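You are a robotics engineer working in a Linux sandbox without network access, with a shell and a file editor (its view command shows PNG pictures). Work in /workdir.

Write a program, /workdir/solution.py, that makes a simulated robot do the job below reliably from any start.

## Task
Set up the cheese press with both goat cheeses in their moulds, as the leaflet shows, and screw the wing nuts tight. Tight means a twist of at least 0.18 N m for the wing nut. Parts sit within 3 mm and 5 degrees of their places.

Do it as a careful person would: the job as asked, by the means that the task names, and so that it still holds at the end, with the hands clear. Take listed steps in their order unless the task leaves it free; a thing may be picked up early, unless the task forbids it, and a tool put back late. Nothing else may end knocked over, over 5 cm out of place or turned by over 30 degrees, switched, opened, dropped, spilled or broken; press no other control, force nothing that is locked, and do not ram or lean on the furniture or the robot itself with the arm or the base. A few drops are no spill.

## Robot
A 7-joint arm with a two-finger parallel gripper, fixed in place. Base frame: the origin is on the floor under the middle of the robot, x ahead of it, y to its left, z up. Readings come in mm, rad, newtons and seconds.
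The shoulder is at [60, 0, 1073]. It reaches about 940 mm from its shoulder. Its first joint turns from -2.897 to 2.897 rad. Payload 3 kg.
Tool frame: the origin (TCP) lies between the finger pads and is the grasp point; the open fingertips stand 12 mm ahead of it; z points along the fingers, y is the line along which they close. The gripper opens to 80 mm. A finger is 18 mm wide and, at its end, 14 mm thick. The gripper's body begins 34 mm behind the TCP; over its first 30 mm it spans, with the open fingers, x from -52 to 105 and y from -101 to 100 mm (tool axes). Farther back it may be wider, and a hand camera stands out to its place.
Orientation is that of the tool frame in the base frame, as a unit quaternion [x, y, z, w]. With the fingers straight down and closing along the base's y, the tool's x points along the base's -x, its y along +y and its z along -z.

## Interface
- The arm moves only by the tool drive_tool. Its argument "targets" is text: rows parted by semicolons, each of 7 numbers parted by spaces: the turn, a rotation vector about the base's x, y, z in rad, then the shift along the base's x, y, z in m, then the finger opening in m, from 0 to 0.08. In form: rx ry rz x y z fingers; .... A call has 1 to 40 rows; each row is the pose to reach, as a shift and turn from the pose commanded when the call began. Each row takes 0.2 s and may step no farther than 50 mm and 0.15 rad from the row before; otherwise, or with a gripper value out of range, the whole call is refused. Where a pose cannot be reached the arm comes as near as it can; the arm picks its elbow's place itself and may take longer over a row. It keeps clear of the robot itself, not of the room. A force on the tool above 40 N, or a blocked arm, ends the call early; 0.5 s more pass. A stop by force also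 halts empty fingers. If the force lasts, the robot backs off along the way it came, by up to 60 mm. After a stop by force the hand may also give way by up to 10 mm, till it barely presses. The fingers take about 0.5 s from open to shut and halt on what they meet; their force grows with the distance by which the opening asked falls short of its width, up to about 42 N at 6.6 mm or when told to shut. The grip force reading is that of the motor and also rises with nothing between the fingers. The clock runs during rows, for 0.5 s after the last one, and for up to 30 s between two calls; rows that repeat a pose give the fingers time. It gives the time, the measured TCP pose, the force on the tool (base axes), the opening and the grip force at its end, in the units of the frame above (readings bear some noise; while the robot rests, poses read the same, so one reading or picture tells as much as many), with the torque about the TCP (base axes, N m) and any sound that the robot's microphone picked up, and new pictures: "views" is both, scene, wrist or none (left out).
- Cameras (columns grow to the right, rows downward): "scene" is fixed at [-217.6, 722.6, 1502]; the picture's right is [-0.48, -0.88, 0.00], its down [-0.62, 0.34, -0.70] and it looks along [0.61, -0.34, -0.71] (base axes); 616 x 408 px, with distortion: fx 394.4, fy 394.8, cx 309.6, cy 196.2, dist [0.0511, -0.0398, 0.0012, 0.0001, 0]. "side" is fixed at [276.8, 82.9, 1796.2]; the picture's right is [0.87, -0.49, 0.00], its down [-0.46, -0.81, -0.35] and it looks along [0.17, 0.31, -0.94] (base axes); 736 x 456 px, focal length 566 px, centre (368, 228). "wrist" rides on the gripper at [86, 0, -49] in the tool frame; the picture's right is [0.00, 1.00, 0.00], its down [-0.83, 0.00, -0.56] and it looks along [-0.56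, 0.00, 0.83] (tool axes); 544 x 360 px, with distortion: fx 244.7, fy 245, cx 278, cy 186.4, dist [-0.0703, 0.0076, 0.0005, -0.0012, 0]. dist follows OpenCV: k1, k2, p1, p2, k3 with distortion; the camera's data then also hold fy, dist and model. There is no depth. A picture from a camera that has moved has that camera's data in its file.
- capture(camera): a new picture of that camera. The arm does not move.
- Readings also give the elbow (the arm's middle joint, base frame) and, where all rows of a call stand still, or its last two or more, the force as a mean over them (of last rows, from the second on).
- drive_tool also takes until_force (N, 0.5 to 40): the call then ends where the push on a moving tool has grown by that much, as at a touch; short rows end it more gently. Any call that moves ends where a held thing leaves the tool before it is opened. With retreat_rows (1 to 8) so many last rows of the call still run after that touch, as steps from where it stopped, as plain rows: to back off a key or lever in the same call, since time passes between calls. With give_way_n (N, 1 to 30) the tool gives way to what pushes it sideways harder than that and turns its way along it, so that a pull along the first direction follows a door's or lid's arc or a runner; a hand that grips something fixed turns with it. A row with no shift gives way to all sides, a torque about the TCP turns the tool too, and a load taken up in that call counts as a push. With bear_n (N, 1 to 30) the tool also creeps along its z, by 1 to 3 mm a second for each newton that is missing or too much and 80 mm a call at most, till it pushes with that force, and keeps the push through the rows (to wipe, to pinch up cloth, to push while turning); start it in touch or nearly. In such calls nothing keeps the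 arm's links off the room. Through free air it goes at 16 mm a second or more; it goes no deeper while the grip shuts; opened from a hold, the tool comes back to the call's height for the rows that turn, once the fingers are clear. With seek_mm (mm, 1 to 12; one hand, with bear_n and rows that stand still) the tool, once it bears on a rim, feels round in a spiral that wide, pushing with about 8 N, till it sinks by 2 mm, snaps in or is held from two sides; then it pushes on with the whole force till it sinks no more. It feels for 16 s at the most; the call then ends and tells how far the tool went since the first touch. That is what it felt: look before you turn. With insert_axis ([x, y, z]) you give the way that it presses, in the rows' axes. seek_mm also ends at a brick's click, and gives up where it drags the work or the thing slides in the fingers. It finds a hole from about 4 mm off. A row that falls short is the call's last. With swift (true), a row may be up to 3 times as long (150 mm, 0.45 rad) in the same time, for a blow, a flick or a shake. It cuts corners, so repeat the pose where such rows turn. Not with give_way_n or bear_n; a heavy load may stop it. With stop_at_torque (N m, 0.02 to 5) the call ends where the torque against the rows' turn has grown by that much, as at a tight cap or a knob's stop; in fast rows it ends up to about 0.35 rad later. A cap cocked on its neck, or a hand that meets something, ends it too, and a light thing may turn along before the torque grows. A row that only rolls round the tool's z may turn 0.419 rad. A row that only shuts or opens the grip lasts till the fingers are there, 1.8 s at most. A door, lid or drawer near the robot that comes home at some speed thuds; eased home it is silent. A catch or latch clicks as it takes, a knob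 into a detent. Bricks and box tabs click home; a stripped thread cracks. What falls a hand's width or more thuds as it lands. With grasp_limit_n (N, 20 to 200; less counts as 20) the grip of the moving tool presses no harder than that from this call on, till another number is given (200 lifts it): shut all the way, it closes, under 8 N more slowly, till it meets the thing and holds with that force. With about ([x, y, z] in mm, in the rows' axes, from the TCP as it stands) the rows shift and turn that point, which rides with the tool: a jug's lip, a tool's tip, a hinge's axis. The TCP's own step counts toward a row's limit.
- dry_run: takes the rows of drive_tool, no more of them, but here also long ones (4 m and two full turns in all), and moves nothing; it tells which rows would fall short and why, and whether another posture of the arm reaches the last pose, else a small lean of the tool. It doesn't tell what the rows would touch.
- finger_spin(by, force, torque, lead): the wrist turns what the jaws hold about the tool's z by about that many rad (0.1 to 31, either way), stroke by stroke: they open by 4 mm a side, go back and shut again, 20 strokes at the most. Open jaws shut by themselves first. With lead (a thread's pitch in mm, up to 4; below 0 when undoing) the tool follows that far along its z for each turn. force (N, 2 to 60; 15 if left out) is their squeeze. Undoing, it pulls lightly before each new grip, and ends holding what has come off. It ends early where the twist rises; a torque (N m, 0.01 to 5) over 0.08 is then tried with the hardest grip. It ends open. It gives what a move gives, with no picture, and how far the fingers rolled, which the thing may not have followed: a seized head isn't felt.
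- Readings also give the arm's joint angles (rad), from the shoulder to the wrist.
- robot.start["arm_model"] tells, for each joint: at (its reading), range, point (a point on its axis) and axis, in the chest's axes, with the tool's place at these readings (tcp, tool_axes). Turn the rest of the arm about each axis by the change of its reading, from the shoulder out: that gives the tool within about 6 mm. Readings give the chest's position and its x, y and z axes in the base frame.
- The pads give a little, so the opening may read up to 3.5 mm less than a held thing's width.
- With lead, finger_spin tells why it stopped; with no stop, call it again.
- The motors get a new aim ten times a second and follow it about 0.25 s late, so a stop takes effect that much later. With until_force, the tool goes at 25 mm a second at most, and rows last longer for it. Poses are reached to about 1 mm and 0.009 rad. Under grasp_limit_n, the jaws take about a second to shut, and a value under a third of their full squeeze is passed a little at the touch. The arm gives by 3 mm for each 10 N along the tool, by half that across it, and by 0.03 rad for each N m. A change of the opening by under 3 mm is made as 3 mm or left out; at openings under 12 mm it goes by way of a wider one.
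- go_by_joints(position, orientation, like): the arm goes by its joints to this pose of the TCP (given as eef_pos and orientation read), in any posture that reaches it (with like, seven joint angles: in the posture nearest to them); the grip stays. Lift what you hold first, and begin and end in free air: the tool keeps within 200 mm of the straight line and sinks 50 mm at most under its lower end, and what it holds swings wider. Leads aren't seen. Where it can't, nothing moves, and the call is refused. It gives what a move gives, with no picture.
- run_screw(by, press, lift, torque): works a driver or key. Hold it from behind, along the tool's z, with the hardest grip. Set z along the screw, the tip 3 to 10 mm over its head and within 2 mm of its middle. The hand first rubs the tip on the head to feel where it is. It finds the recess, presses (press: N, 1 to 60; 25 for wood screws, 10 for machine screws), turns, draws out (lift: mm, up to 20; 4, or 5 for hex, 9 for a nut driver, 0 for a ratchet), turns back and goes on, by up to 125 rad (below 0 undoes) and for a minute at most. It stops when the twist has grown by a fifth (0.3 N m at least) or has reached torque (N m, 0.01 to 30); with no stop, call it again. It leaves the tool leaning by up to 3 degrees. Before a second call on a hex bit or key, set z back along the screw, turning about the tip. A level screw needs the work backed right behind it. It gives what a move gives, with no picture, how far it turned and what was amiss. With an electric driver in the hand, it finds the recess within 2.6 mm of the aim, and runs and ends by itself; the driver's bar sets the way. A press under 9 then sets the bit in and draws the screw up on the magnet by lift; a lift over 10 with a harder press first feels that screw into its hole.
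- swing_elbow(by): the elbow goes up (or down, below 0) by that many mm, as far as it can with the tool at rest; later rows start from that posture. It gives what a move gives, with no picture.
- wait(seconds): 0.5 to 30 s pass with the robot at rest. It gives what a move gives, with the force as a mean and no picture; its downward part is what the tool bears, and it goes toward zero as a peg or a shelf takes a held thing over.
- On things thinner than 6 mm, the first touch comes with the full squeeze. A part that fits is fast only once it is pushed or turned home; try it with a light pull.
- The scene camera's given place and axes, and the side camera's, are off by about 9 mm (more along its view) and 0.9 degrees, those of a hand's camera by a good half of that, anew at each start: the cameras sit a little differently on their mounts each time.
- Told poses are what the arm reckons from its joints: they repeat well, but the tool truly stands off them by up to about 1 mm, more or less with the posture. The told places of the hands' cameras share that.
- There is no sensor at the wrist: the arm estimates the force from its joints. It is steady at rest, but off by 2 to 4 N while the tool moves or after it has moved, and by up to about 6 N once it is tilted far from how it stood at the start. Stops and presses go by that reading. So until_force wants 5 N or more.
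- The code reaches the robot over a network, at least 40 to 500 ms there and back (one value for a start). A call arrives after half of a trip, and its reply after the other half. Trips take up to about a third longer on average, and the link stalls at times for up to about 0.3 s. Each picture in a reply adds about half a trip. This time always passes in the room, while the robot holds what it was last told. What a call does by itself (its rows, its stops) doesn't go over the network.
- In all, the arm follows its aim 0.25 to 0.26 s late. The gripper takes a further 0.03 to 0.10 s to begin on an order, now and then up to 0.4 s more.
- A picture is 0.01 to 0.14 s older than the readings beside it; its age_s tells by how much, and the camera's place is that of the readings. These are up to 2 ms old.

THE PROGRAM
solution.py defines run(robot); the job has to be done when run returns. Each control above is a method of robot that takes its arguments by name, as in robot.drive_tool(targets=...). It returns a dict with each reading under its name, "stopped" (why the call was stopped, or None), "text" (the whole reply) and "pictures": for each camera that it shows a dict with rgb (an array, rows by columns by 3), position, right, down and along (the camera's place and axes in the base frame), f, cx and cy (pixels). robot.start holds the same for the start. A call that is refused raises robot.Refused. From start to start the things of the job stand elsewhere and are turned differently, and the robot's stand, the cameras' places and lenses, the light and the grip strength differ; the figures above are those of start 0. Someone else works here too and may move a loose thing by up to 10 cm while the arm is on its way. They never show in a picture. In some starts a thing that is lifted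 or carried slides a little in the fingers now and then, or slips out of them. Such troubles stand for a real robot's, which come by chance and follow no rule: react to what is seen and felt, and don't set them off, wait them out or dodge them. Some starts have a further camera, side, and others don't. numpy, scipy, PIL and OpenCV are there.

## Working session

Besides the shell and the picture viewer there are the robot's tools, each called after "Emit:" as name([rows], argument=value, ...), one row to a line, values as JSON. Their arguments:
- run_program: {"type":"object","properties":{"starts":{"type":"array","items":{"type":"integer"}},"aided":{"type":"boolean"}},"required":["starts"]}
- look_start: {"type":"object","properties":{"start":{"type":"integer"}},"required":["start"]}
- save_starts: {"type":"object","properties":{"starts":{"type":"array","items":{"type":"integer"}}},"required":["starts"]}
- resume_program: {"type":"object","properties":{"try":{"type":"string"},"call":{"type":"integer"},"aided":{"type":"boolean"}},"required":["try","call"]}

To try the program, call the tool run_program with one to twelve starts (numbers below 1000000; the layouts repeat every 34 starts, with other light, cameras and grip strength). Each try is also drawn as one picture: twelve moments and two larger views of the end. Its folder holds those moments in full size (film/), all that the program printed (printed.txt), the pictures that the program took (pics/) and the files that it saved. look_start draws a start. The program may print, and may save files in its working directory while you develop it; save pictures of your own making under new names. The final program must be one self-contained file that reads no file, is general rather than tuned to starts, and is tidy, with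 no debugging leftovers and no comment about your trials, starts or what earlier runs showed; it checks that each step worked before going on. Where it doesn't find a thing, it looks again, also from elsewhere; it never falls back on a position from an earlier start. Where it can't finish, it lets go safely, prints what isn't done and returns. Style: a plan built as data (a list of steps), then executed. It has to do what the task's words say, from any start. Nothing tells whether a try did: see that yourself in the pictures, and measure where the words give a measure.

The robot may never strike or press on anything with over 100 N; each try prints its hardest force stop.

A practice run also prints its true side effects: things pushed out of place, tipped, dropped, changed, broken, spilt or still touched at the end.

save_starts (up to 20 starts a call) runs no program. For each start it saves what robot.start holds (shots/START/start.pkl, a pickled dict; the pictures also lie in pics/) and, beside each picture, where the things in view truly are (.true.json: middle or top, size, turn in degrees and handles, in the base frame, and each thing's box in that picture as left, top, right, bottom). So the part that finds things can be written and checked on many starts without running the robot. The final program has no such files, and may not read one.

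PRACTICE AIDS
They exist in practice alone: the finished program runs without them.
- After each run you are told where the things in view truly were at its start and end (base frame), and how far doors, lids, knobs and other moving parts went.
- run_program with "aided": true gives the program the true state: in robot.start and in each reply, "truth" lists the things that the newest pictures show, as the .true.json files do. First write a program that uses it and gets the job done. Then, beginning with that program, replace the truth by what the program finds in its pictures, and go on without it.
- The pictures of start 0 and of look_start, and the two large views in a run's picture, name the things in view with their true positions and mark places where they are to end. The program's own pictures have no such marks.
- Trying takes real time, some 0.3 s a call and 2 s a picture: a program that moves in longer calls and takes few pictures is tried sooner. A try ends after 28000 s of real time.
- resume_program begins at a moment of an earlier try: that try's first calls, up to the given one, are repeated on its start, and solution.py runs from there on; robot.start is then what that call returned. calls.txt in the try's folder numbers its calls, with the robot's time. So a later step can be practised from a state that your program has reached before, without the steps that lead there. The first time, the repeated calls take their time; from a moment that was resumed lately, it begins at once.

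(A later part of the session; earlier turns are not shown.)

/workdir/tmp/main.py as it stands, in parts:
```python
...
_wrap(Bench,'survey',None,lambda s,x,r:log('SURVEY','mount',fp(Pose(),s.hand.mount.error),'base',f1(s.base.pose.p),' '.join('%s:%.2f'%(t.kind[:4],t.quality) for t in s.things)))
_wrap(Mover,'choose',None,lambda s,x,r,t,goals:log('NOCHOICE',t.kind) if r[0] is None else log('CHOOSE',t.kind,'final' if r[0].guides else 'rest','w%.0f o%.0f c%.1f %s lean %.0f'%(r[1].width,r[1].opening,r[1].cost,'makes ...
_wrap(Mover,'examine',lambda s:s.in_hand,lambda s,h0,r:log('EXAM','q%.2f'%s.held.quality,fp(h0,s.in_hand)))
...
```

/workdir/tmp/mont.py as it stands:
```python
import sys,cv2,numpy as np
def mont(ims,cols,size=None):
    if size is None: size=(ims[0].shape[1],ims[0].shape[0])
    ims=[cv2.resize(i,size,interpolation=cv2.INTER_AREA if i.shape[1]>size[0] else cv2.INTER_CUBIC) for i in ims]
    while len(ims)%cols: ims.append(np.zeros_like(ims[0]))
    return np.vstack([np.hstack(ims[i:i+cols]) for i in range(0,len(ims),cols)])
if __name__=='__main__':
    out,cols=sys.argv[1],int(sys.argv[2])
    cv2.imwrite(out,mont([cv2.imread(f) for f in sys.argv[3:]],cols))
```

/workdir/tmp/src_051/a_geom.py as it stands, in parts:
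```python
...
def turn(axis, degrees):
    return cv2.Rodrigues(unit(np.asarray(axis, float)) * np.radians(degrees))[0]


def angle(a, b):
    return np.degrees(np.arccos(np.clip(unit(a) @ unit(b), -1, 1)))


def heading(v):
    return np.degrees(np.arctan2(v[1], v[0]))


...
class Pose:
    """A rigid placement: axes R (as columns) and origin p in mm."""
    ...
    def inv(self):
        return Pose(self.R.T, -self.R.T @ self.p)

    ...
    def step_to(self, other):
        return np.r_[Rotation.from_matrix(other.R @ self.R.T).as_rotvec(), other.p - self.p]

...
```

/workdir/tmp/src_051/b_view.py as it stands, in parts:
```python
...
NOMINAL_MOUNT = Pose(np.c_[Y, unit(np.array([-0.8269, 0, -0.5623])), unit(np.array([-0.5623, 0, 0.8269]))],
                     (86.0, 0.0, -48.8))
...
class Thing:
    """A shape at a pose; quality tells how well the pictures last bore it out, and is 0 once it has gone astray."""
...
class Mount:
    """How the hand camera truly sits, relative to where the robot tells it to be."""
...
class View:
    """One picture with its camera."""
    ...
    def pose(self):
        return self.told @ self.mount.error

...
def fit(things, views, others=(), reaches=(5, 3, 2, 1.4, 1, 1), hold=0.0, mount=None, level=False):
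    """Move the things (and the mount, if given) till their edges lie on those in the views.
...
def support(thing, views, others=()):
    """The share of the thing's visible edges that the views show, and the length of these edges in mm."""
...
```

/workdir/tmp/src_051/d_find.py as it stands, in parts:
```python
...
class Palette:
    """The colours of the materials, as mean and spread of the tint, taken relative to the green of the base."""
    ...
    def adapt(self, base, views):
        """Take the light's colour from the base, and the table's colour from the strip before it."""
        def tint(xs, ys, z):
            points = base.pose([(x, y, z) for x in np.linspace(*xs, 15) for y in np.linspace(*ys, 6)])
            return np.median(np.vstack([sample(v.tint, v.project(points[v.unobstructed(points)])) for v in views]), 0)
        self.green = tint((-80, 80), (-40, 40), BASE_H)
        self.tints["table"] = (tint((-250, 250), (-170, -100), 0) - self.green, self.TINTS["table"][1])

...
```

View /workdir/runs/051_start191/film.png

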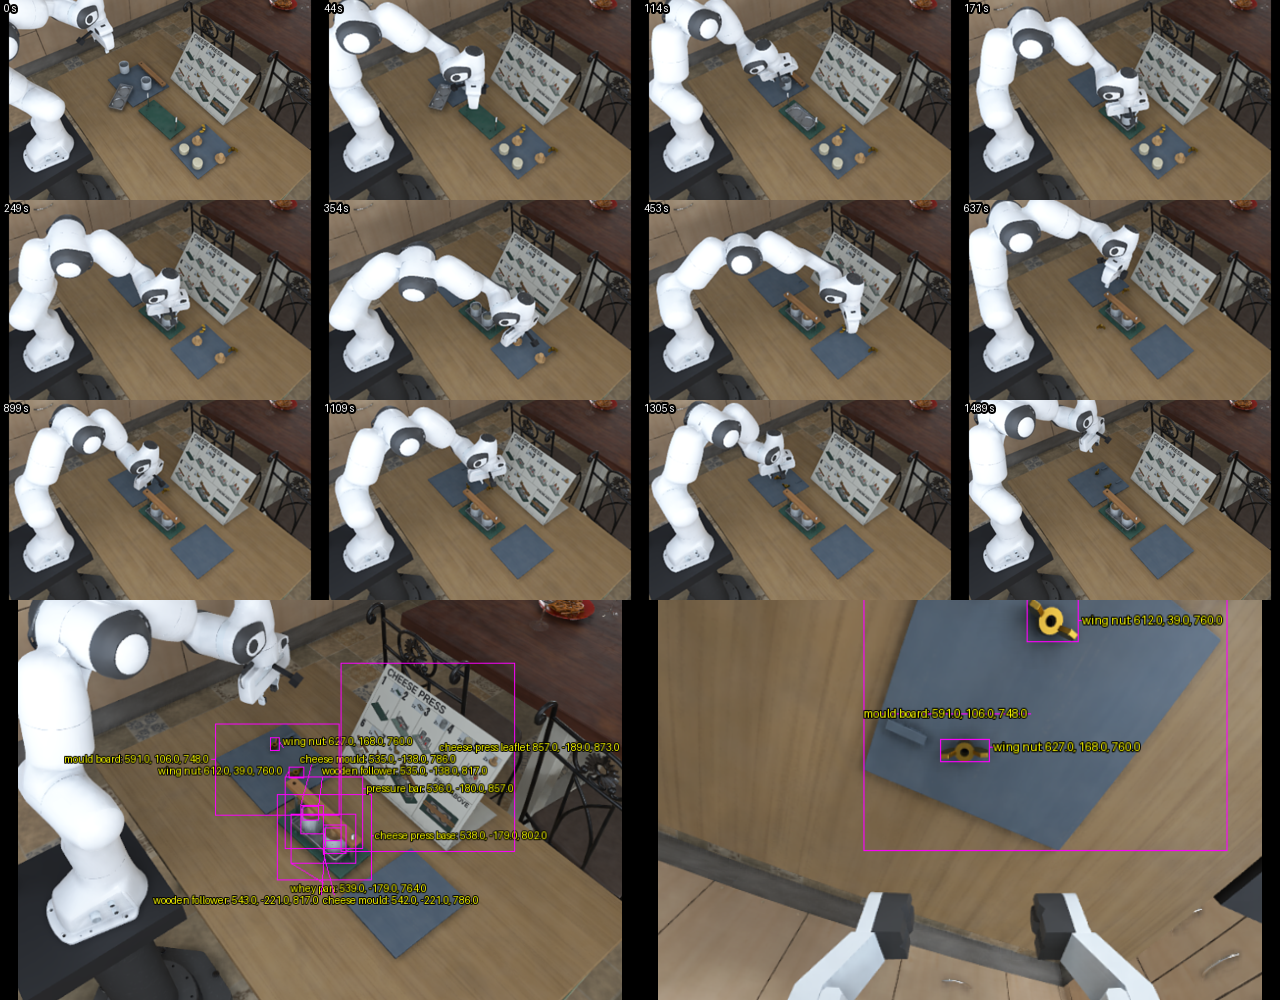

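```bash
cd /workdir && head -5 runs/051_start191/calls.txt | cut -c1-400; echo ...; awk 'NR>=135 && NR<=185' runs/051_start191/calls.txt | cut -c1-200; ls runs/051_start191/pics | head -8; cat dev/mock.py
```

```text
1 1.2 s drive_tool
2 3.3 s drive_tool
3 7.1 s drive_tool
4 9.7 s drive_tool
5 12.3 s drive_tool
...
135 398.6 s capture
136 399.7 s drive_tool
137 402.8 s drive_tool
138 404.0 s drive_tool
139 405.7 s drive_tool
140 409.2 s drive_tool
141 410.5 s swing_elbow
142 410.6 s capture
143 415.1 s drive_tool
144 425.5 s drive_tool
145 427.7 s drive_tool
146 428.9 s drive_tool
147 430.6 s drive_tool
148 435.1 s drive_tool
149 436.2 s drive_tool
150 439.9 s drive_tool
151 441.1 s drive_tool
152 442.8 s drive_tool
153 446.7 s drive_tool
154 453.2 s drive_tool
155 454.4 s swing_elbow
156 454.6 s capture
157 461.1 s drive_tool
158 463.4 s drive_tool
159 468.2 s drive_tool
160 469.2 s drive_tool
161 471.0 s drive_tool
162 472.7 s drive_tool
163 481.4 s drive_tool
164 482.8 s swing_elbow
165 482.9 s capture
166 484.0 s drive_tool
167 485.9 s drive_tool
168 488.1 s drive_tool
169 489.6 s drive_tool
170 491.2 s drive_tool
171 497.1 s drive_tool
172 501.4 s drive_tool
173 514.4 s drive_tool
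174 517.9 s drive_tool
175 523.5 s drive_tool
176 530.5 s drive_tool
177 534.8 s drive_tool
178 541.0 s drive_tool
179 543.6 s drive_tool
180 547.9 s drive_tool
181 549.0 s drive_tool
182 550.0 s drive_tool
183 551.5 s drive_tool
184 552.7 s drive_tool
185 554.6 s drive_tool
000_scene.json
000_scene.png
000_side.json
000_side.png
000_wrist.json
000_wrist.png
002_wrist.json
002_wrist.png
# kinematic mock: runs the program's logic with perfect knowledge and blank pictures
import sys,pickle,os,time,numpy as np
os.chdir('/workdir/tmp'); sys.path.insert(0,'/workdir')
import solution as S
from solution import Pose,Rotation,Z,X,Y,turn
class Mock:
    class Refused(Exception): pass
    def __init__(s,start,now=None):
        s.start=now or start; s.arm=S.Kinematics(start); r=s.start; s.pose=Pose(Rotation.from_quat(r['orientation']).as_matrix(),r['eef_pos']); s.w=80.; s.t=0; s.block=0; s.worst=9; s.q=np.array(r['joint angles'])
        s.pic=dict(pickle.load(open('/workdir/shots/0/start.pkl','rb'))['pictures']['wrist']); s.pic['rgb']=s.pic['rgb']*0+128; s.pics=0
    def reply(s,views=None,stopped=None):
        q,sl=s.q[None],s.arm.slack(s.q[None]); r={'time_s':s.t,'eef_pos':list(s.pose.p),'orientation':list(Rotation.from_matrix(s.pose.R).as_quat()),'grip_width':s.w,'gripper_force':10*(s.block>0),'wrist_force':[0,0,0],'moment':[0,0,0.5*(s.block==18)],'joint angles':list(q[0]),'stopped':stopped,'text':'','pictures':{}}
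        if sl[0]<0: print('UNREACHABLE',s.pose.p)
        if views:
            c=s.pose@S.NOMINAL_MOUNT; s.pics+=1; r['pictures']['wrist']=dict(s.pic,position=c.p,right=c.R[:,0],down=c.R[:,1],along=c.R[:,2])
        return r
    def capture(s,camera): return s.reply(camera)
    def swing_elbow(s,by): s.q=s.arm.solve([s.pose])[0][0]; return s.reply()
    def wait(s,seconds): s.t+=seconds; return s.reply()
    def drive_tool(s,targets,views=None,**k):
        rows=np.array([r.split() for r in targets.split(';')],float); assert len(rows)<=40; prev=s.pose
        for r in rows:
            p=s.pose.nudged(r[:6]*(1,1,1,1e3,1e3,1e3)); d=prev.step_to(p); a=np.linalg.norm(d[:3]); roll=abs(d[:3]@p.R[:,2])>0.999*a
            assert np.linalg.norm(d[3:])<=50 and a<=(0.419 if roll else 0.15) and 0<=r[6]<=.08,(d,r); tr=s.arm.follow(s.q,S.between(prev,p,13)); prev=p
            if tr is None: print('FELL SHORT',p.p.round(),s.q.round(2)); s.q=s.arm.solve([p])[0][0]
            else: s.q=tr[-1]
        if k.get('until_force')==6 and len(rows)>3 and not s.block: p=p.shifted(Z*5)
        s.pose=p; s.w=max(rows[-1,6]*1000,s.block); s.t+=.2*len(rows)+.8
        if rows[-1,6]*1000>s.block+3: s.block=0
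        return s.reply(views)
def stub(robot):
    S.support=lambda *a,**k:(0.8,1000.); S.fit=lambda *a,**k:None; S.Palette.match=lambda *a:1.0
    sq=S.Mover.__dict__.get('_sq') or S.Mover.squeeze; S.Mover._sq=sq
    def squeeze(self,kind,width): robot.block=max(width-1,2); self.hand.grip(0)
    def close(self): self.idle_twists.append(0); robot.block=18; self.hand.grip(0)
    S.Screwer.close=close
    S.Mover.squeeze=squeeze
if __name__=='__main__':
    tape=pickle.load(open(sys.argv[1]+'/tape.pkl','rb')); n=int(sys.argv[2])
    robot=Mock(pickle.load(open('/workdir/shots/0/start.pkl','rb')),[r for a,k,r in tape][n]); stub(robot); t=time.time(); S.run(robot); print('mock done',robot.t,robot.pics,time.time()-t)
```

View /workdir/runs/051_start199/film.png

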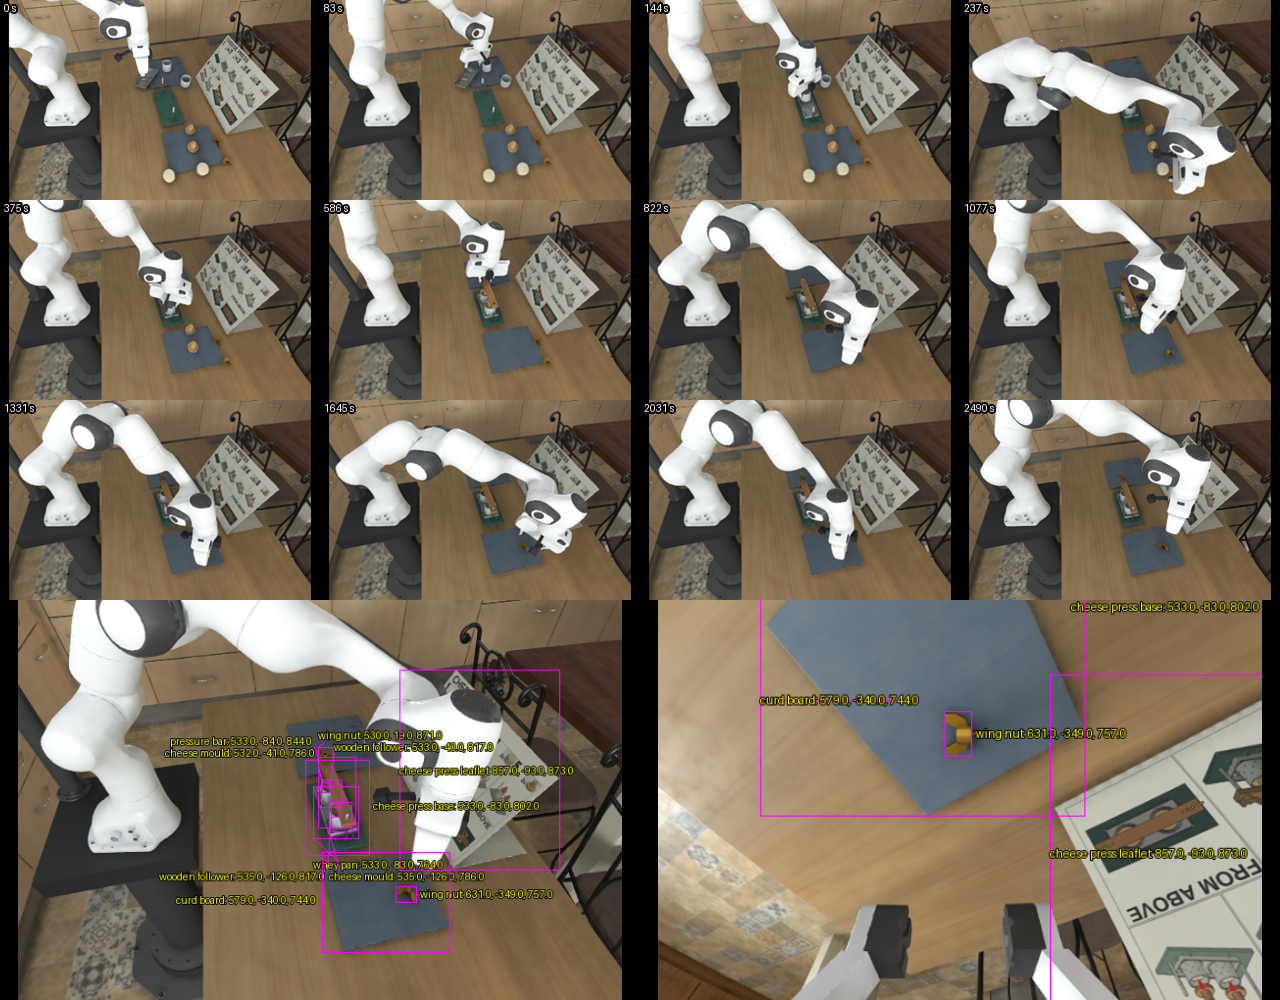

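```bash
cd /workdir
cat dev/lib.py; cat runs/051_start191/pics/002_wrist.json; ls runs/051_start191/pics | grep png | tr '\n' ' ' | sed 's/_wrist.png//g' | cut -c1-700; cat src/c_shapes.py
```

```text
import sys,pickle,glob,time; sys.path[:0]=['/workdir/dev','/workdir/tmp']
exec(compile(''.join(open(f).read() for f in sorted(glob.glob('/workdir/src/[a-y]_*.py'))),'all','exec'))
from mont import mont
np.set_printoptions(precision=3,suppress=True,linewidth=200)
def draw(things,view,s=4,crop=None,others=(),r=1):
    im=cv2.resize(view.rgb[...,::-1].astype(np.uint8),None,fx=s,fy=s,interpolation=cv2.INTER_CUBIC); al=[]
    for t in things:
        c=Contour(t,view,others); al.append(c.uv)
        for u in (c.uv+.5)*s-.5: cv2.circle(im,(int(round(u[0])),int(round(u[1]))),r,(0,0,255),-1)
    if crop:
        al=np.vstack(al)
        if len(al)==0: return im[:100,:100]*0
        c=(al.min(0)+al.max(0))/2*s; h=int((al.max(0)-al.min(0)).max()*s/2+crop*s)
        im=cv2.getRectSubPix(im,(2*h,2*h),tuple(map(float,c)))
    return im
def dataset(f,GT={}):
    if not GT: GT.update(pickle.load(open('/workdir/tmp/gt.pkl','rb')))
    D=pickle.load(open(f,'rb')); M=Mount(); M.error=Pose().nudged(GT[f][0])
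    return [View(p,M,80) for n,p,t in D],[Thing(k,Pose(R,p)) for k,R,p,q,t in GT[f][1]],M
FILES=sorted(glob.glob('/workdir/runs/00[56]_start*/data.pkl'))
def loadtape(d):
    f=open(f'/workdir/runs/{d}/tape.pkl','rb'); T=pickle.load(f)
    if isinstance(T,list): return T
    T=[T]
    while True:
        try: T.append(pickle.load(f))
        except Exception: return T
_vi=View.__init__
def _vi2(s,p,*a): _vi(s,p,*a); s.rgb=np.asarray(p['rgb'])
View.__init__=_vi2
def replay(d,n,calls=None):
    """things, palette, views of a traced run at the state saved at call n"""
    T=loadtape(d); S=pickle.load(open(f'/workdir/runs/{d}/state_{n}.pkl','rb'))
    M=Mount(); M.error=Pose(*S['mount']); P=Palette(); P.green=S['green']; P.tints=dict(P.TINTS,table=(S['tints']['table'][0],P.TINTS['table'][1]))
    V={i:View(T[i][2]['pictures']['wrist'],M,T[i][2].get('grip_width') or T[i-1][2].get('grip_width',80)) for i in (calls or range(1,n+1)) if 'wrist' in (T[i][2].get('pictures') or {})}
    th=[]
    for k,R,p,q,_ in S['things']:
        t=Thing(k,Pose(R,p)); t.quality=q; th.append(t)
    return th,P,V,T
class Tape:
    """replays a traced run's replies"""
    class Refused(Exception): pass
    def __init__(s,d): s.T=loadtape(d); s.start=s.T[0][2]; s.n=0
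    def __getattr__(s,name):
        def call(**k):
            s.n+=1; assert s.T[s.n][0]==name,(s.n,name); return s.T[s.n][2]
        return call
import json,re
def pics_at(d,n,calls):
    """things, palette and the pictures taken at these calls, found by the logged TCP"""
    S=pickle.load(open(f'/workdir/runs/{d}/state_{n}.pkl','rb')); M=Mount(); M.error=Pose(*S['mount']); P=Palette(); P.green=S['green']; P.tints=S['tints']
    th=[]
    for k,R,p,q,_ in S['things']:
        t=Thing(k,Pose(R,p)); t.quality=q; th.append(t)
    L=open(f'/workdir/runs/{d}/log.txt').read(); J=[(f,json.load(open(f))) for f in sorted(glob.glob(f'/workdir/runs/{d}/pics/*_wrist.json'))]; V=[]
    tcp=np.array([(Pose(np.c_[j['right'],j['down'],j['along']],j['position'])@NOMINAL_MOUNT.inv()).p for f,j in J]); num=np.array([int(f.split('/')[-1][:3]) for f,j in J])
    for c in calls:
        m=re.search(r'#%d .*? t\d+ \[(.*?)\].* w([0-9.]+) g'%c,L); i=np.argmin(np.linalg.norm(tcp-np.array(m[1].split(),float),axis=1)+np.abs(num-c*1.15)*0.02); f,j=J[i]
        V.append(View(dict(j,rgb=cv2.imread(f[:-4]+'png')[...,::-1]),M,float(m[2])))
    return th,P,V
{"position": [392.7, 88.8, 1178.7], "right": [-0.26, 0.9656, 0.0043], "down": [0.7992, 0.2128, 0.5621], "along": [0.5418, 0.1496, -0.8271], "f": 244.7, "cx": 278.0, "cy": 186.4, "fy": 245.0, "dist": [-0.0703, 0.0076, 0.0005, -0.0012, 0], "model": "radial", "age_s": 0.032}000_scene.png 000_side.png 000 002 003 005 006 008 013 014 016 017 019 020 022 024 025 031 036 038 039 041 045 050 052 057 058 060 061 065 069 074 075 077 079 080 085 090 091 092 094 096 101 105 110 111 112 113 120 122 123 124 126 128 135 136 140 141 142 143 145 150 154 155 157 158 162 167 171 172 174 175 176 181 185 186 187 190 191 197 200 205 206 207 208 210 211 212 213 214 223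 224 225 230 234 235 237 238 239 248 253 254 256 257 258 259 260 262 263 267 271 272 273 275 282 286 287 288 290 291 292 293 295 296 300 304 305 309 310 312 319 322 325 328 331 334 337 338 343 344 345 346 347 348 349 350 352 353 360 363 366 369 372 375 378 379 384 385 386 387 388 389 390 393 394 396 397 398 399 400 4


# ---------------------------------------------------------------- the kit, in mm

TABLE_Z, LOOSE_HEIGHT, LEAFLET_H = 740.0, 70.0, 266.0
BOARD_H, BASE_H, ROD_X, ROD_TOP = 8.0, 14.5, 102.0, 124.0
FLOOR_H, SEAT_X = 2.7, 42.0
THREAD_PITCH = 1.25
NUT_ROLL, NUT_SLUMP = 17.8, 125.0    # how a nut lies: rolled onto one wing tip, or tilted onto both
MOULD_H, CHEESE_H, FOLLOWER_H, BAR_H = 55.0, 34.0, 40.0, 14.0
SIDES = (-1, 1)
REVERSIBLE = ("cheese", "bar")
WING = [(9, 2.5), (17.2, 5.3), (23, 15), (22, 23.2), (15.2, 24), (9, 14.5)]


def base_solids():
    plate = Convex(np.vstack([box((-120, 120), (-55, 55), (2.5, BASE_H - 2)).corners,
                              box((-118, 118), (-53, 53), (0.5, BASE_H)).corners]))
    rods = [lathe([(3.9, BASE_H), (3.9, ROD_TOP - 2), (2.6, ROD_TOP - 0.5)], (s * ROD_X, 0), 12) for s in SIDES]
    pegs = [lathe([(4, BASE_H), (4, BASE_H + 3.5), (1, BASE_H + 7.5)], (a * x, b * y), 8)
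            for a in SIDES for b in SIDES for x, y in ((88, 22), (55, 44))]
    return [[piece] for piece in [plate] + rods + pegs]


class Kind:
    """A kind of thing: its shape and how to look for it.

    levels: heights over the table at which it stands; sections: heights of its telling cross-sections;
    yaws: its headings; tumbles: the tilts at which it may lie when it is not upright;
    hollows: how much the edges of its hollows count, where its outline counts 1."""

    def __init__(self, solids, spacing, levels=(0, BOARD_H), sections=(), yaws=(0,), tumbles=(), hollows=0.5):
        self.shape, self.hollows = Shape(solids, spacing), hollows
        self.levels, self.sections, self.yaws, self.tumbles = levels, sections, yaws, tumbles
        self.flat = len(levels) == 1


KINDS = {
    "finger": Kind([[box((-9, 9), (0, 14), (-8, 12))],
                    [Convex([(x, y, z) for x in (-10.5, 10.5)
                             for y, z in ((4, -8), (16, -8), (26, -30), (26, -42), (0, -42), (0, -30))])]], 5),
    "base": Kind(base_solids(), 4, (0,), (11,), range(0, 180, 5)),
    "leaflet": Kind([[Convex([(x, y, z) for x in (-210, 210)
                              for y, z in ((0, 1.5), (3, 0), (146, LEAFLET_H), (149, LEAFLET_H - 1.5))])]],
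                    12, (0,), (3, 25, 60), range(-45, 46, 3)),
    "mould board": Kind([[box((-130, 130), (-125, 125), (0, BOARD_H))]]
                        + [[box((s * 70 - 5, s * 70 + 5), (75, 115), (BOARD_H, 16))] for s in SIDES],
                        6, (0,), (7,), range(-44, 45, 4)),
    "curd board": Kind([[box((-95, 95), (-115, 115), (0, BOARD_H))]], 6, (0,), (7,), range(-44, 45, 4)),
    "pan": Kind([[slab(166, 78, 0, 18, 4), slab(162, 74, FLOOR_H, 18, 2)]]
                + [[cylinder(31.2, FLOOR_H, 10, (s * SEAT_X, 0)), lathe([(30.2, FLOOR_H), (30.9, 10)], (s * SEAT_X, 0))]
                   for s in SIDES], 4, sections=(17,), yaws=range(0, 180, 6)),
    "mould": Kind([[lathe([(26.5, 0), (28.1, 2), (28.1, MOULD_H)]), cylinder(25, 4.5, MOULD_H)]],
                  4, sections=(54,), tumbles=(90,)),
    "cheese": Kind([[lathe([(radius, z) for radius, inset in ((20, 0), (22.1, 0.9), (23, 3))
                            for z in (inset, CHEESE_H - inset)])]], 4, sections=(31,), tumbles=(90,)),
    "bar": Kind([[box((-118, 118), (-15, 15), (0, BAR_H))]
                 + [cylinder(4.75, 0, BAR_H, (s * ROD_X, 0), 16) for s in SIDES]],
                4, (0, BOARD_H, 16), (13,), range(0, 180, 4), hollows=4.0),
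    "follower": Kind([[lathe([(22.8, 0), (24.1, 1.8), (24.1, 9.3)])],
                      [lathe([(11, 9.3), (11, FOLLOWER_H - 1.5), (9.5, FOLLOWER_H)], sides=24)]],
                     3, sections=(8, 38), tumbles=(112,)),
    "nut": Kind([[cylinder(9.4, 0, 13.2, sides=20), cylinder(4.4, 0, 13.2, sides=12)]]
                + [[Convex([(s * x, y, z) for x, z in WING for y in (-1.9, 1.9)])] for s in SIDES],
                2, tumbles=(0, 90, NUT_SLUMP, 165)),
}
```

```bash
cd /workdir && cat > dev/off.py <<'E'
# offline views of a run without a tape
import sys; sys.path.insert(0,'/workdir/dev')
from lib import *
def load(d):
    return {int(f.split('/')[-1].split('_')[0]):(f,json.load(open(f))) for f in glob.glob(f'/workdir/runs/{d}/pics/*_wrist.json')}
def view(J,n,M,w=80): f,j=J[n]; return View(dict(j,rgb=cv2.imread(f[:-4]+'png')[...,::-1]),M,w)
def tool(J,n): j=J[n][1]; return Pose(Rotation.from_matrix(np.c_[j['right'],j['down'],j['along']]).as_matrix(),j['position'])@NOMINAL_MOUNT.inv()
def calib(J,x,y,h,upto=25):
    M=Mount(); V=[view(J,n,M) for n in sorted(J) if 0<n<upto]
    b=Thing('base',Pose(turn(Z,h),(x,y,740)))
    if b.pose.R[:,1]@(b.pose.p-(60,0,1073))<0: b.pose=b.pose@Pose(turn(Z,180))
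    fit([b],V,reaches=(12,9,6,4,3,2,2,1.5,1,1),mount=M); P=Palette(); P.adapt(b,V); b.quality=.8
    return M,b,P,V
def listing(J,a,b,base=None):
    for n in sorted(J):
        if a<=n<=b:
            t=tool(J,n); print(n,t.p.round(1),'uv',base.pose.inv()(t.p).round(1) if base else '','lean %.0f'%angle(t.R[:,2],-Z),'yaw %.0f'%heading(t.R[:,0]))
def sheet(J,ns,out,cols=3,s=1):
    ims=[]
    for n in ns:
        im=cv2.imread(J[n][0][:-4]+'png'); im=cv2.resize(im,None,fx=s,fy=s); cv2.putText(im,str(n),(5,20),0,.7,(0,255,255),2); ims.append(im)
    ims+=[ims[0]*0]*(-len(ims)%cols)
    cv2.imwrite(out,np.vstack([np.hstack(ims[i:i+cols]) for i in range(0,len(ims),cols)]))
E
cat > tmp/o1.py <<'E'
import sys; sys.path.insert(0,'/workdir/dev')
from off import *
J=load('051_start191'); M,b,P,V=calib(J,538,-179,-85); print(b.pose.p,heading(b.pose.R[:,0]),Pose().step_to(M.error),support(b,V[-5:]))
listing(J,120,180,b)
E
python3 tmp/o1.py
```

```text
[ 538.493 -179.265  739.997] -85.249733990017 [-0.    -0.    -0.007 -2.692  0.797 -5.841] (np.float64(0.6996098021534232), np.float64(4140.71387658256))
120 [ 560.1 -147.9  846.8] uv [-29.5  24.1 106.8] lean 20 yaw 143
122 [ 535.8 -134.7  852. ] uv [-44.7   1.  112. ] lean 0 yaw -116
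123 [ 516.6 -208.9  846. ] uv [ 27.7 -24.3 106. ] lean 20 yaw -46
124 [ 544.6 -226.1  852. ] uv [ 47.1   2.2 112. ] lean 0 yaw 135
126 [ 541.6 -221.9  865.9] uv [ 42.8  -0.4 125.9] lean 0 yaw -45
128 [ 541.8 -221.8  865.8] uv [ 42.6  -0.3 125.8] lean 0 yaw -45
135 [ 517.3 -209.3  846.3] uv [ 28.2 -23.6 106.3] lean 20 yaw -46
136 [ 542.9 -224.8  851.9] uv [ 45.8   0.6 111.9] lean 0 yaw 115
140 [ 542.9 -224.7  851.8] uv [ 45.6   0.6 111.8] lean 0 yaw 115
141 [ 589.3 -394.   842.5] uv [218.2  32.8 102.5] lean 0 yaw 84
142 [ 591.  -391.2  842.4] uv [215.5  34.8 102.4] lean 0 yaw -177
143 [ 588.4 -389.6  814.6] uv [213.8  32.3  74.6] lean 0 yaw -88
145 [ 588.2 -389.9  814.6] uv [214.   32.1  74.6] lean 0 yaw -88
150 [ 535.1 -137.1  859.2] uv [-42.3   0.1 119.2] lean 0 yaw 95
154 [ 533.8 -137.   878.7] uv [-42.5  -1.2 138.7] lean 1 yaw 95
155 [ 590.1 -506.7  837.6] uv [330.5  24.3  97.7] lean 20 yaw 56
157 [ 612.4 -524.   842.5] uv [349.6  45.1 102.5] lean 0 yaw 157
158 [ 609.2 -520.9  813.8] uv [346.3  42.2  73.9] lean 0 yaw -164
162 [ 541.4 -219.9  859.1] uv [ 40.8  -0.4 119.1] lean 0 yaw -56
167 [ 541.4 -220.   859. ] uv [ 40.9  -0.5 119. ] lean 0 yaw -56
171 [ 542.2 -220.4  879.1] uv [ 41.3   0.3 139.1] lean 0 yaw -55
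172 [686.8  76.3 879.4] uv [-242.4  168.9  139.4] lean 0 yaw -91
174 [687.2  76.6 879.9] uv [-242.7  169.3  139.9] lean 0 yaw -91
175 [660.7 108.3 879. ] uv [-276.4  145.6  139. ] lean 0 yaw 169
176 [685.9  89.8 795.8] uv [-255.9  169.2   55.8] lean 0 yaw -90
```

```bash
cd /workdir && cat > tmp/o1.py <<'E'
import sys; sys.path.insert(0,'/workdir/dev')
from off import *
J=load('051_start191'); M,b,P,V=calib(J,538,-179,-85)
listing(J,177,212,b); sheet(J,[181,185,186,187,190,191],'/workdir/tmp/s191.png')
E
python3 tmp/o1.py
```

```text
181 [ 540.  -193.3  886.2] uv [ 14.1   0.3 146.2] lean 0 yaw -85
185 [ 539.2 -193.1  896.1] uv [ 13.8  -0.5 156.1] lean 1 yaw -85
186 [ 637.6 -342.5  821.9] uv [170.9  85.2  81.9] lean 20 yaw -73
187 [ 661.9 -361.2  826.9] uv [191.5 107.9  86.9] lean 0 yaw 149
190 [ 661.9 -361.2  826.7] uv [191.5 107.9  86.8] lean 0 yaw 149
191 [ 654.2 -350.7  792.6] uv [180.4 101.1  52.6] lean 0 yaw 119
197 [530.6 -74.2 891.7] uv [-105.4    0.8  151.7] lean 90 yaw -75
200 [530.6 -74.2 891.9] uv [-105.4    0.8  151.9] lean 90 yaw -69
205 [529.4 -74.7 923.6] uv [-105.    -0.5  183.6] lean 89 yaw -173
206 [555.3 -84.5 937.1] uv [-93.1  24.5 197.1] lean 20 yaw 129
207 [534.2 -74.7 941.7] uv [-104.6    4.4  201.7] lean 0 yaw -149
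208 [ 473.3 -111.7 1045.5] uv [-72.7 -59.4 305.5] lean 0 yaw -150
210 [ 588.6 -153.5 1031.2] uv [-21.5  52.  291.2] lean 20 yaw -90
211 [ 549.2  -38.4 1052.6] uv [-139.5   22.3  312.6] lean 20 yaw 129
212 [687.9 -40.8 817.4] uv [-125.6  160.4   77.5] lean 20 yaw 134
```

View /workdir/tmp/s191.png

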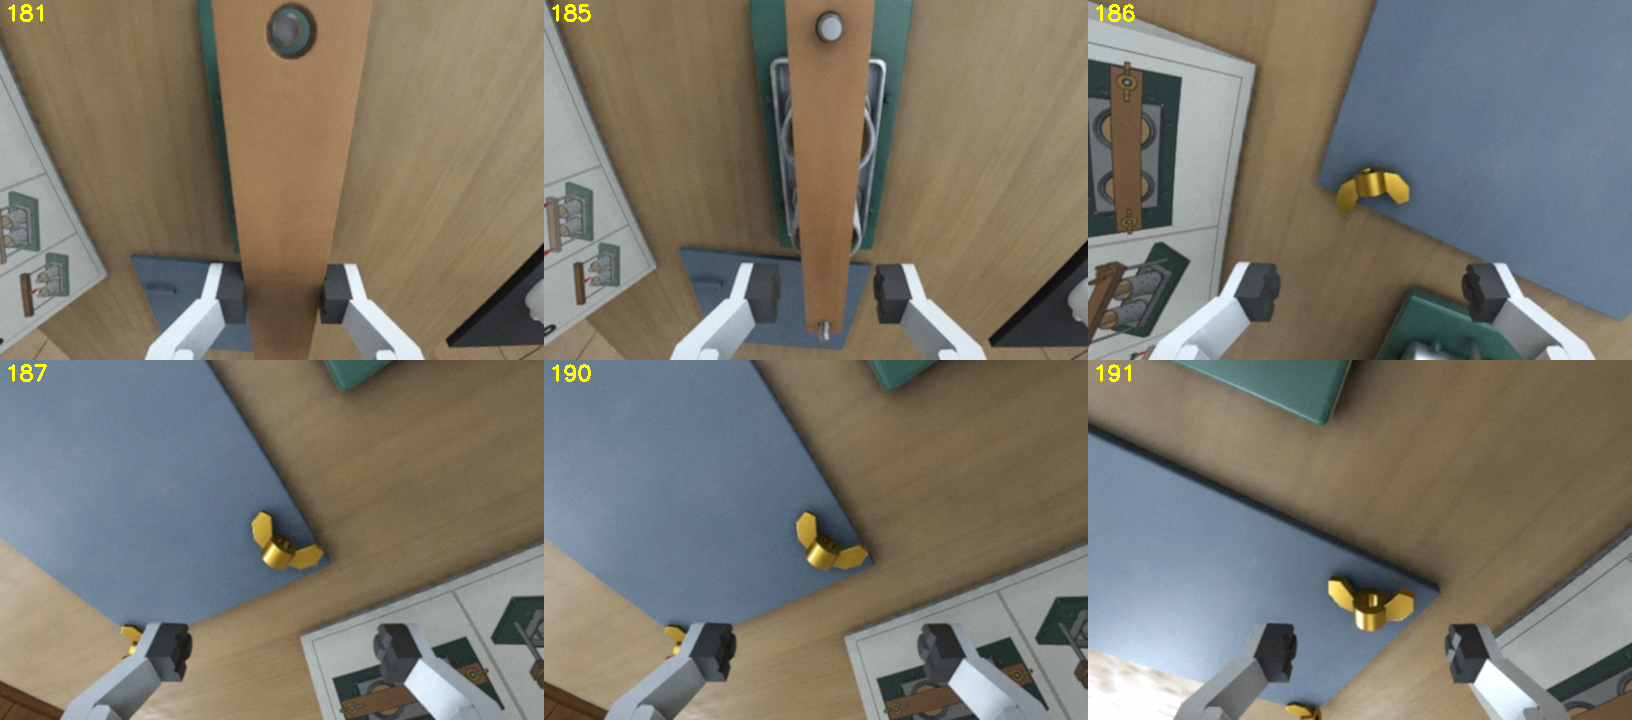

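```bash
cd /workdir && cat > tmp/o1.py <<'E'
import sys; sys.path.insert(0,'/workdir/dev')
from off import *
J=load('051_start191'); M,b,P,V=calib(J,538,-179,-85)
listing(J,213,325,b); sheet(J,[197,200,205,206,207,208,210,211,212],'/workdir/tmp/s191.png',s=0.9)
E
python3 tmp/o1.py
```

```text
213 [665.2 -34.4 823.1] uv [-133.9  138.2   83.1] lean 0 yaw -143
214 [657.6 -40.9 802. ] uv [-128.   130.2   62. ] lean 5 yaw -137
223 [ 672.8 -510.6  823.1] uv [341.3 106.4  83.2] lean 20 yaw -139
224 [ 665.8 -509.5  820.8] uv [339.6  99.5  80.8] lean 20 yaw -40
225 [ 689.6 -521.4  793.4] uv [353.5 122.3  53.5] lean 25 yaw 135
230 [ 598.4 -417.7  781.3] uv [242.6  39.9  41.3] lean 10 yaw 141
234 [ 598.7 -417.2  816. ] uv [242.1  40.3  76.1] lean 11 yaw 142
235 [ 592.4 -419.2  828.6] uv [243.5  33.8  88.6] lean 0 yaw 142
237 [ 592.4 -419.3  828.4] uv [243.6  33.8  88.4] lean 0 yaw 142
238 [ 611.9 -429.6  823.2] uv [255.5  52.4  83.3] lean 20 yaw -157
239 [ 584.7 -422.6  791.4] uv [246.3  25.9  51.4] lean 0 yaw -129
248 [529.3 -76.1 891.6] uv [-103.6   -0.7  151.6] lean 91 yaw 90
253 [528.3 -76.7 924.6] uv [-103.1   -1.7  184.6] lean 90 yaw 165
254 [555.1 -86.2 937.2] uv [-91.4  24.2 197.2] lean 20 yaw 109
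256 [534.5 -78.5 942.2] uv [-100.8    4.4  202.2] lean 0 yaw 171
257 [ 464.9  -67.5 1045.4] uv [-117.5  -64.1  305.4] lean 0 yaw 171
258 [ 548.8 -138.1 1045.9] uv [-40.2  13.6 305.9] lean 20 yaw -128
259 [ 567.8  -26.5 1046.9] uv [-149.9   41.8  306.9] lean 20 yaw 109
260 [ 429.4 -160.2  818.7] uv [ -28.  -107.2   78.7] lean 0 yaw 157
262 [ 421.4 -173.1  849. ] uv [ -15.8 -116.2  109. ] lean 0 yaw -103
263 [ 430.5 -155.2  785.6] uv [ -32.9 -105.6   45.5] lean 5 yaw 153
267 [589.1  35.  781.9] uv [-209.3   68.2   41.9] lean 5 yaw 125
271 [588.3  35.1 817.5] uv [-209.5   67.3   77.6] lean 4 yaw 126
272 [583.6  31.2 827.8] uv [-206.    62.4   87.8] lean 0 yaw 124
273 [584.5  38.2 828.5] uv [-212.9   63.9   88.5] lean 0 yaw -136
275 [574.4  30.8 793.4] uv [-206.3   53.2   53.4] lean 0 yaw -145
282 [529.4 -75.  891.1] uv [-104.7   -0.5  151.1] lean 92 yaw 81
286 [529.9 -76.4 924.6] uv [-103.2   -0.1  184.6] lean 90 yaw 175
287 [554.6 -86.  937.9] uv [-91.6  23.8 197.9] lean 20 yaw 109
288 [534.4 -76.5 941.7] uv [-102.8    4.4  201.7] lean 0 yaw -169
290 [ 465.7  -90.6 1045.3] uv [-94.4 -65.3 305.3] lean 0 yaw -169
291 [ 567.6 -149.8 1039.1] uv [-27.   31.4 299.1] lean 20 yaw -109
292 [ 568.   -26.9 1046.5] uv [-149.4   41.9  306.5] lean 20 yaw 109
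293 [ 596.9 -119.6  848.8] uv [-54.6  63.1 108.8] lean 20 yaw 167
295 [ 602.2 -136.9  877.4] uv [-36.9  67.  137.4] lean 20 yaw -93
296 [ 587.7 -115.5  826.2] uv [-59.5  54.3  86.2] lean 35 yaw 170
300 [597.3  82.7 781. ] uv [-256.2   80.3   41. ] lean 38 yaw -53
304 [596.7  81.7 816.8] uv [-255.2   79.6   76.8] lean 40 yaw -53
305 [607.   71.9 831.9] uv [-244.7   89.1   91.9] lean 0 yaw -73
309 [607.   72.  831.9] uv [-244.7   89.1   91.9] lean 0 yaw -73
310 [613.7  67.5 830.4] uv [-239.7   95.4   90.4] lean 0 yaw -173
312 [610.2  65.5 798.4] uv [-238.    91.7   58.4] lean 5 yaw 125
319 [532.5 -78.9 890.8] uv [-100.5    2.3  150.8] lean 6 yaw 139
322 [529.9 -77.6 891.1] uv [-102.1   -0.2  151. ] lean 1 yaw 139
325 [529.3 -77.6 891.9] uv [-102.1   -0.8  151.9] lean 4 yaw 139
```

View /workdir/tmp/s191.png

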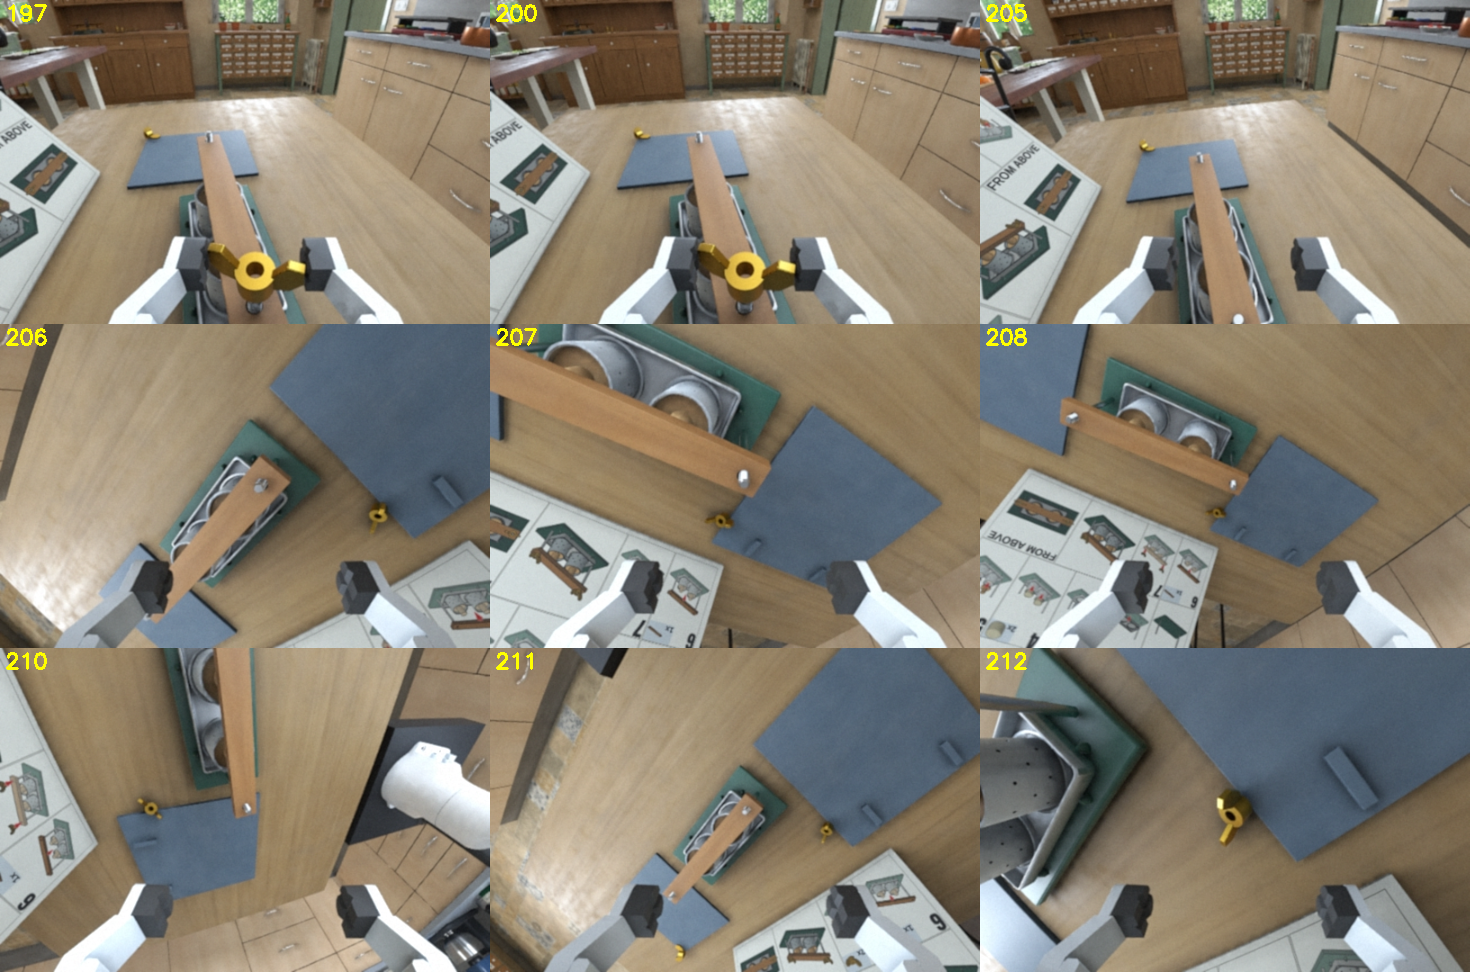

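```bash
cd /workdir && cat > tmp/o1.py <<'E'
import sys; sys.path.insert(0,'/workdir/dev')
from off import *
J=load('051_start191')
sheet(J,[248,253,282,286,287,293,296,300,319],'/workdir/tmp/s191.png',s=0.9)
E
python3 tmp/o1.py
```

```text
(no output)
```

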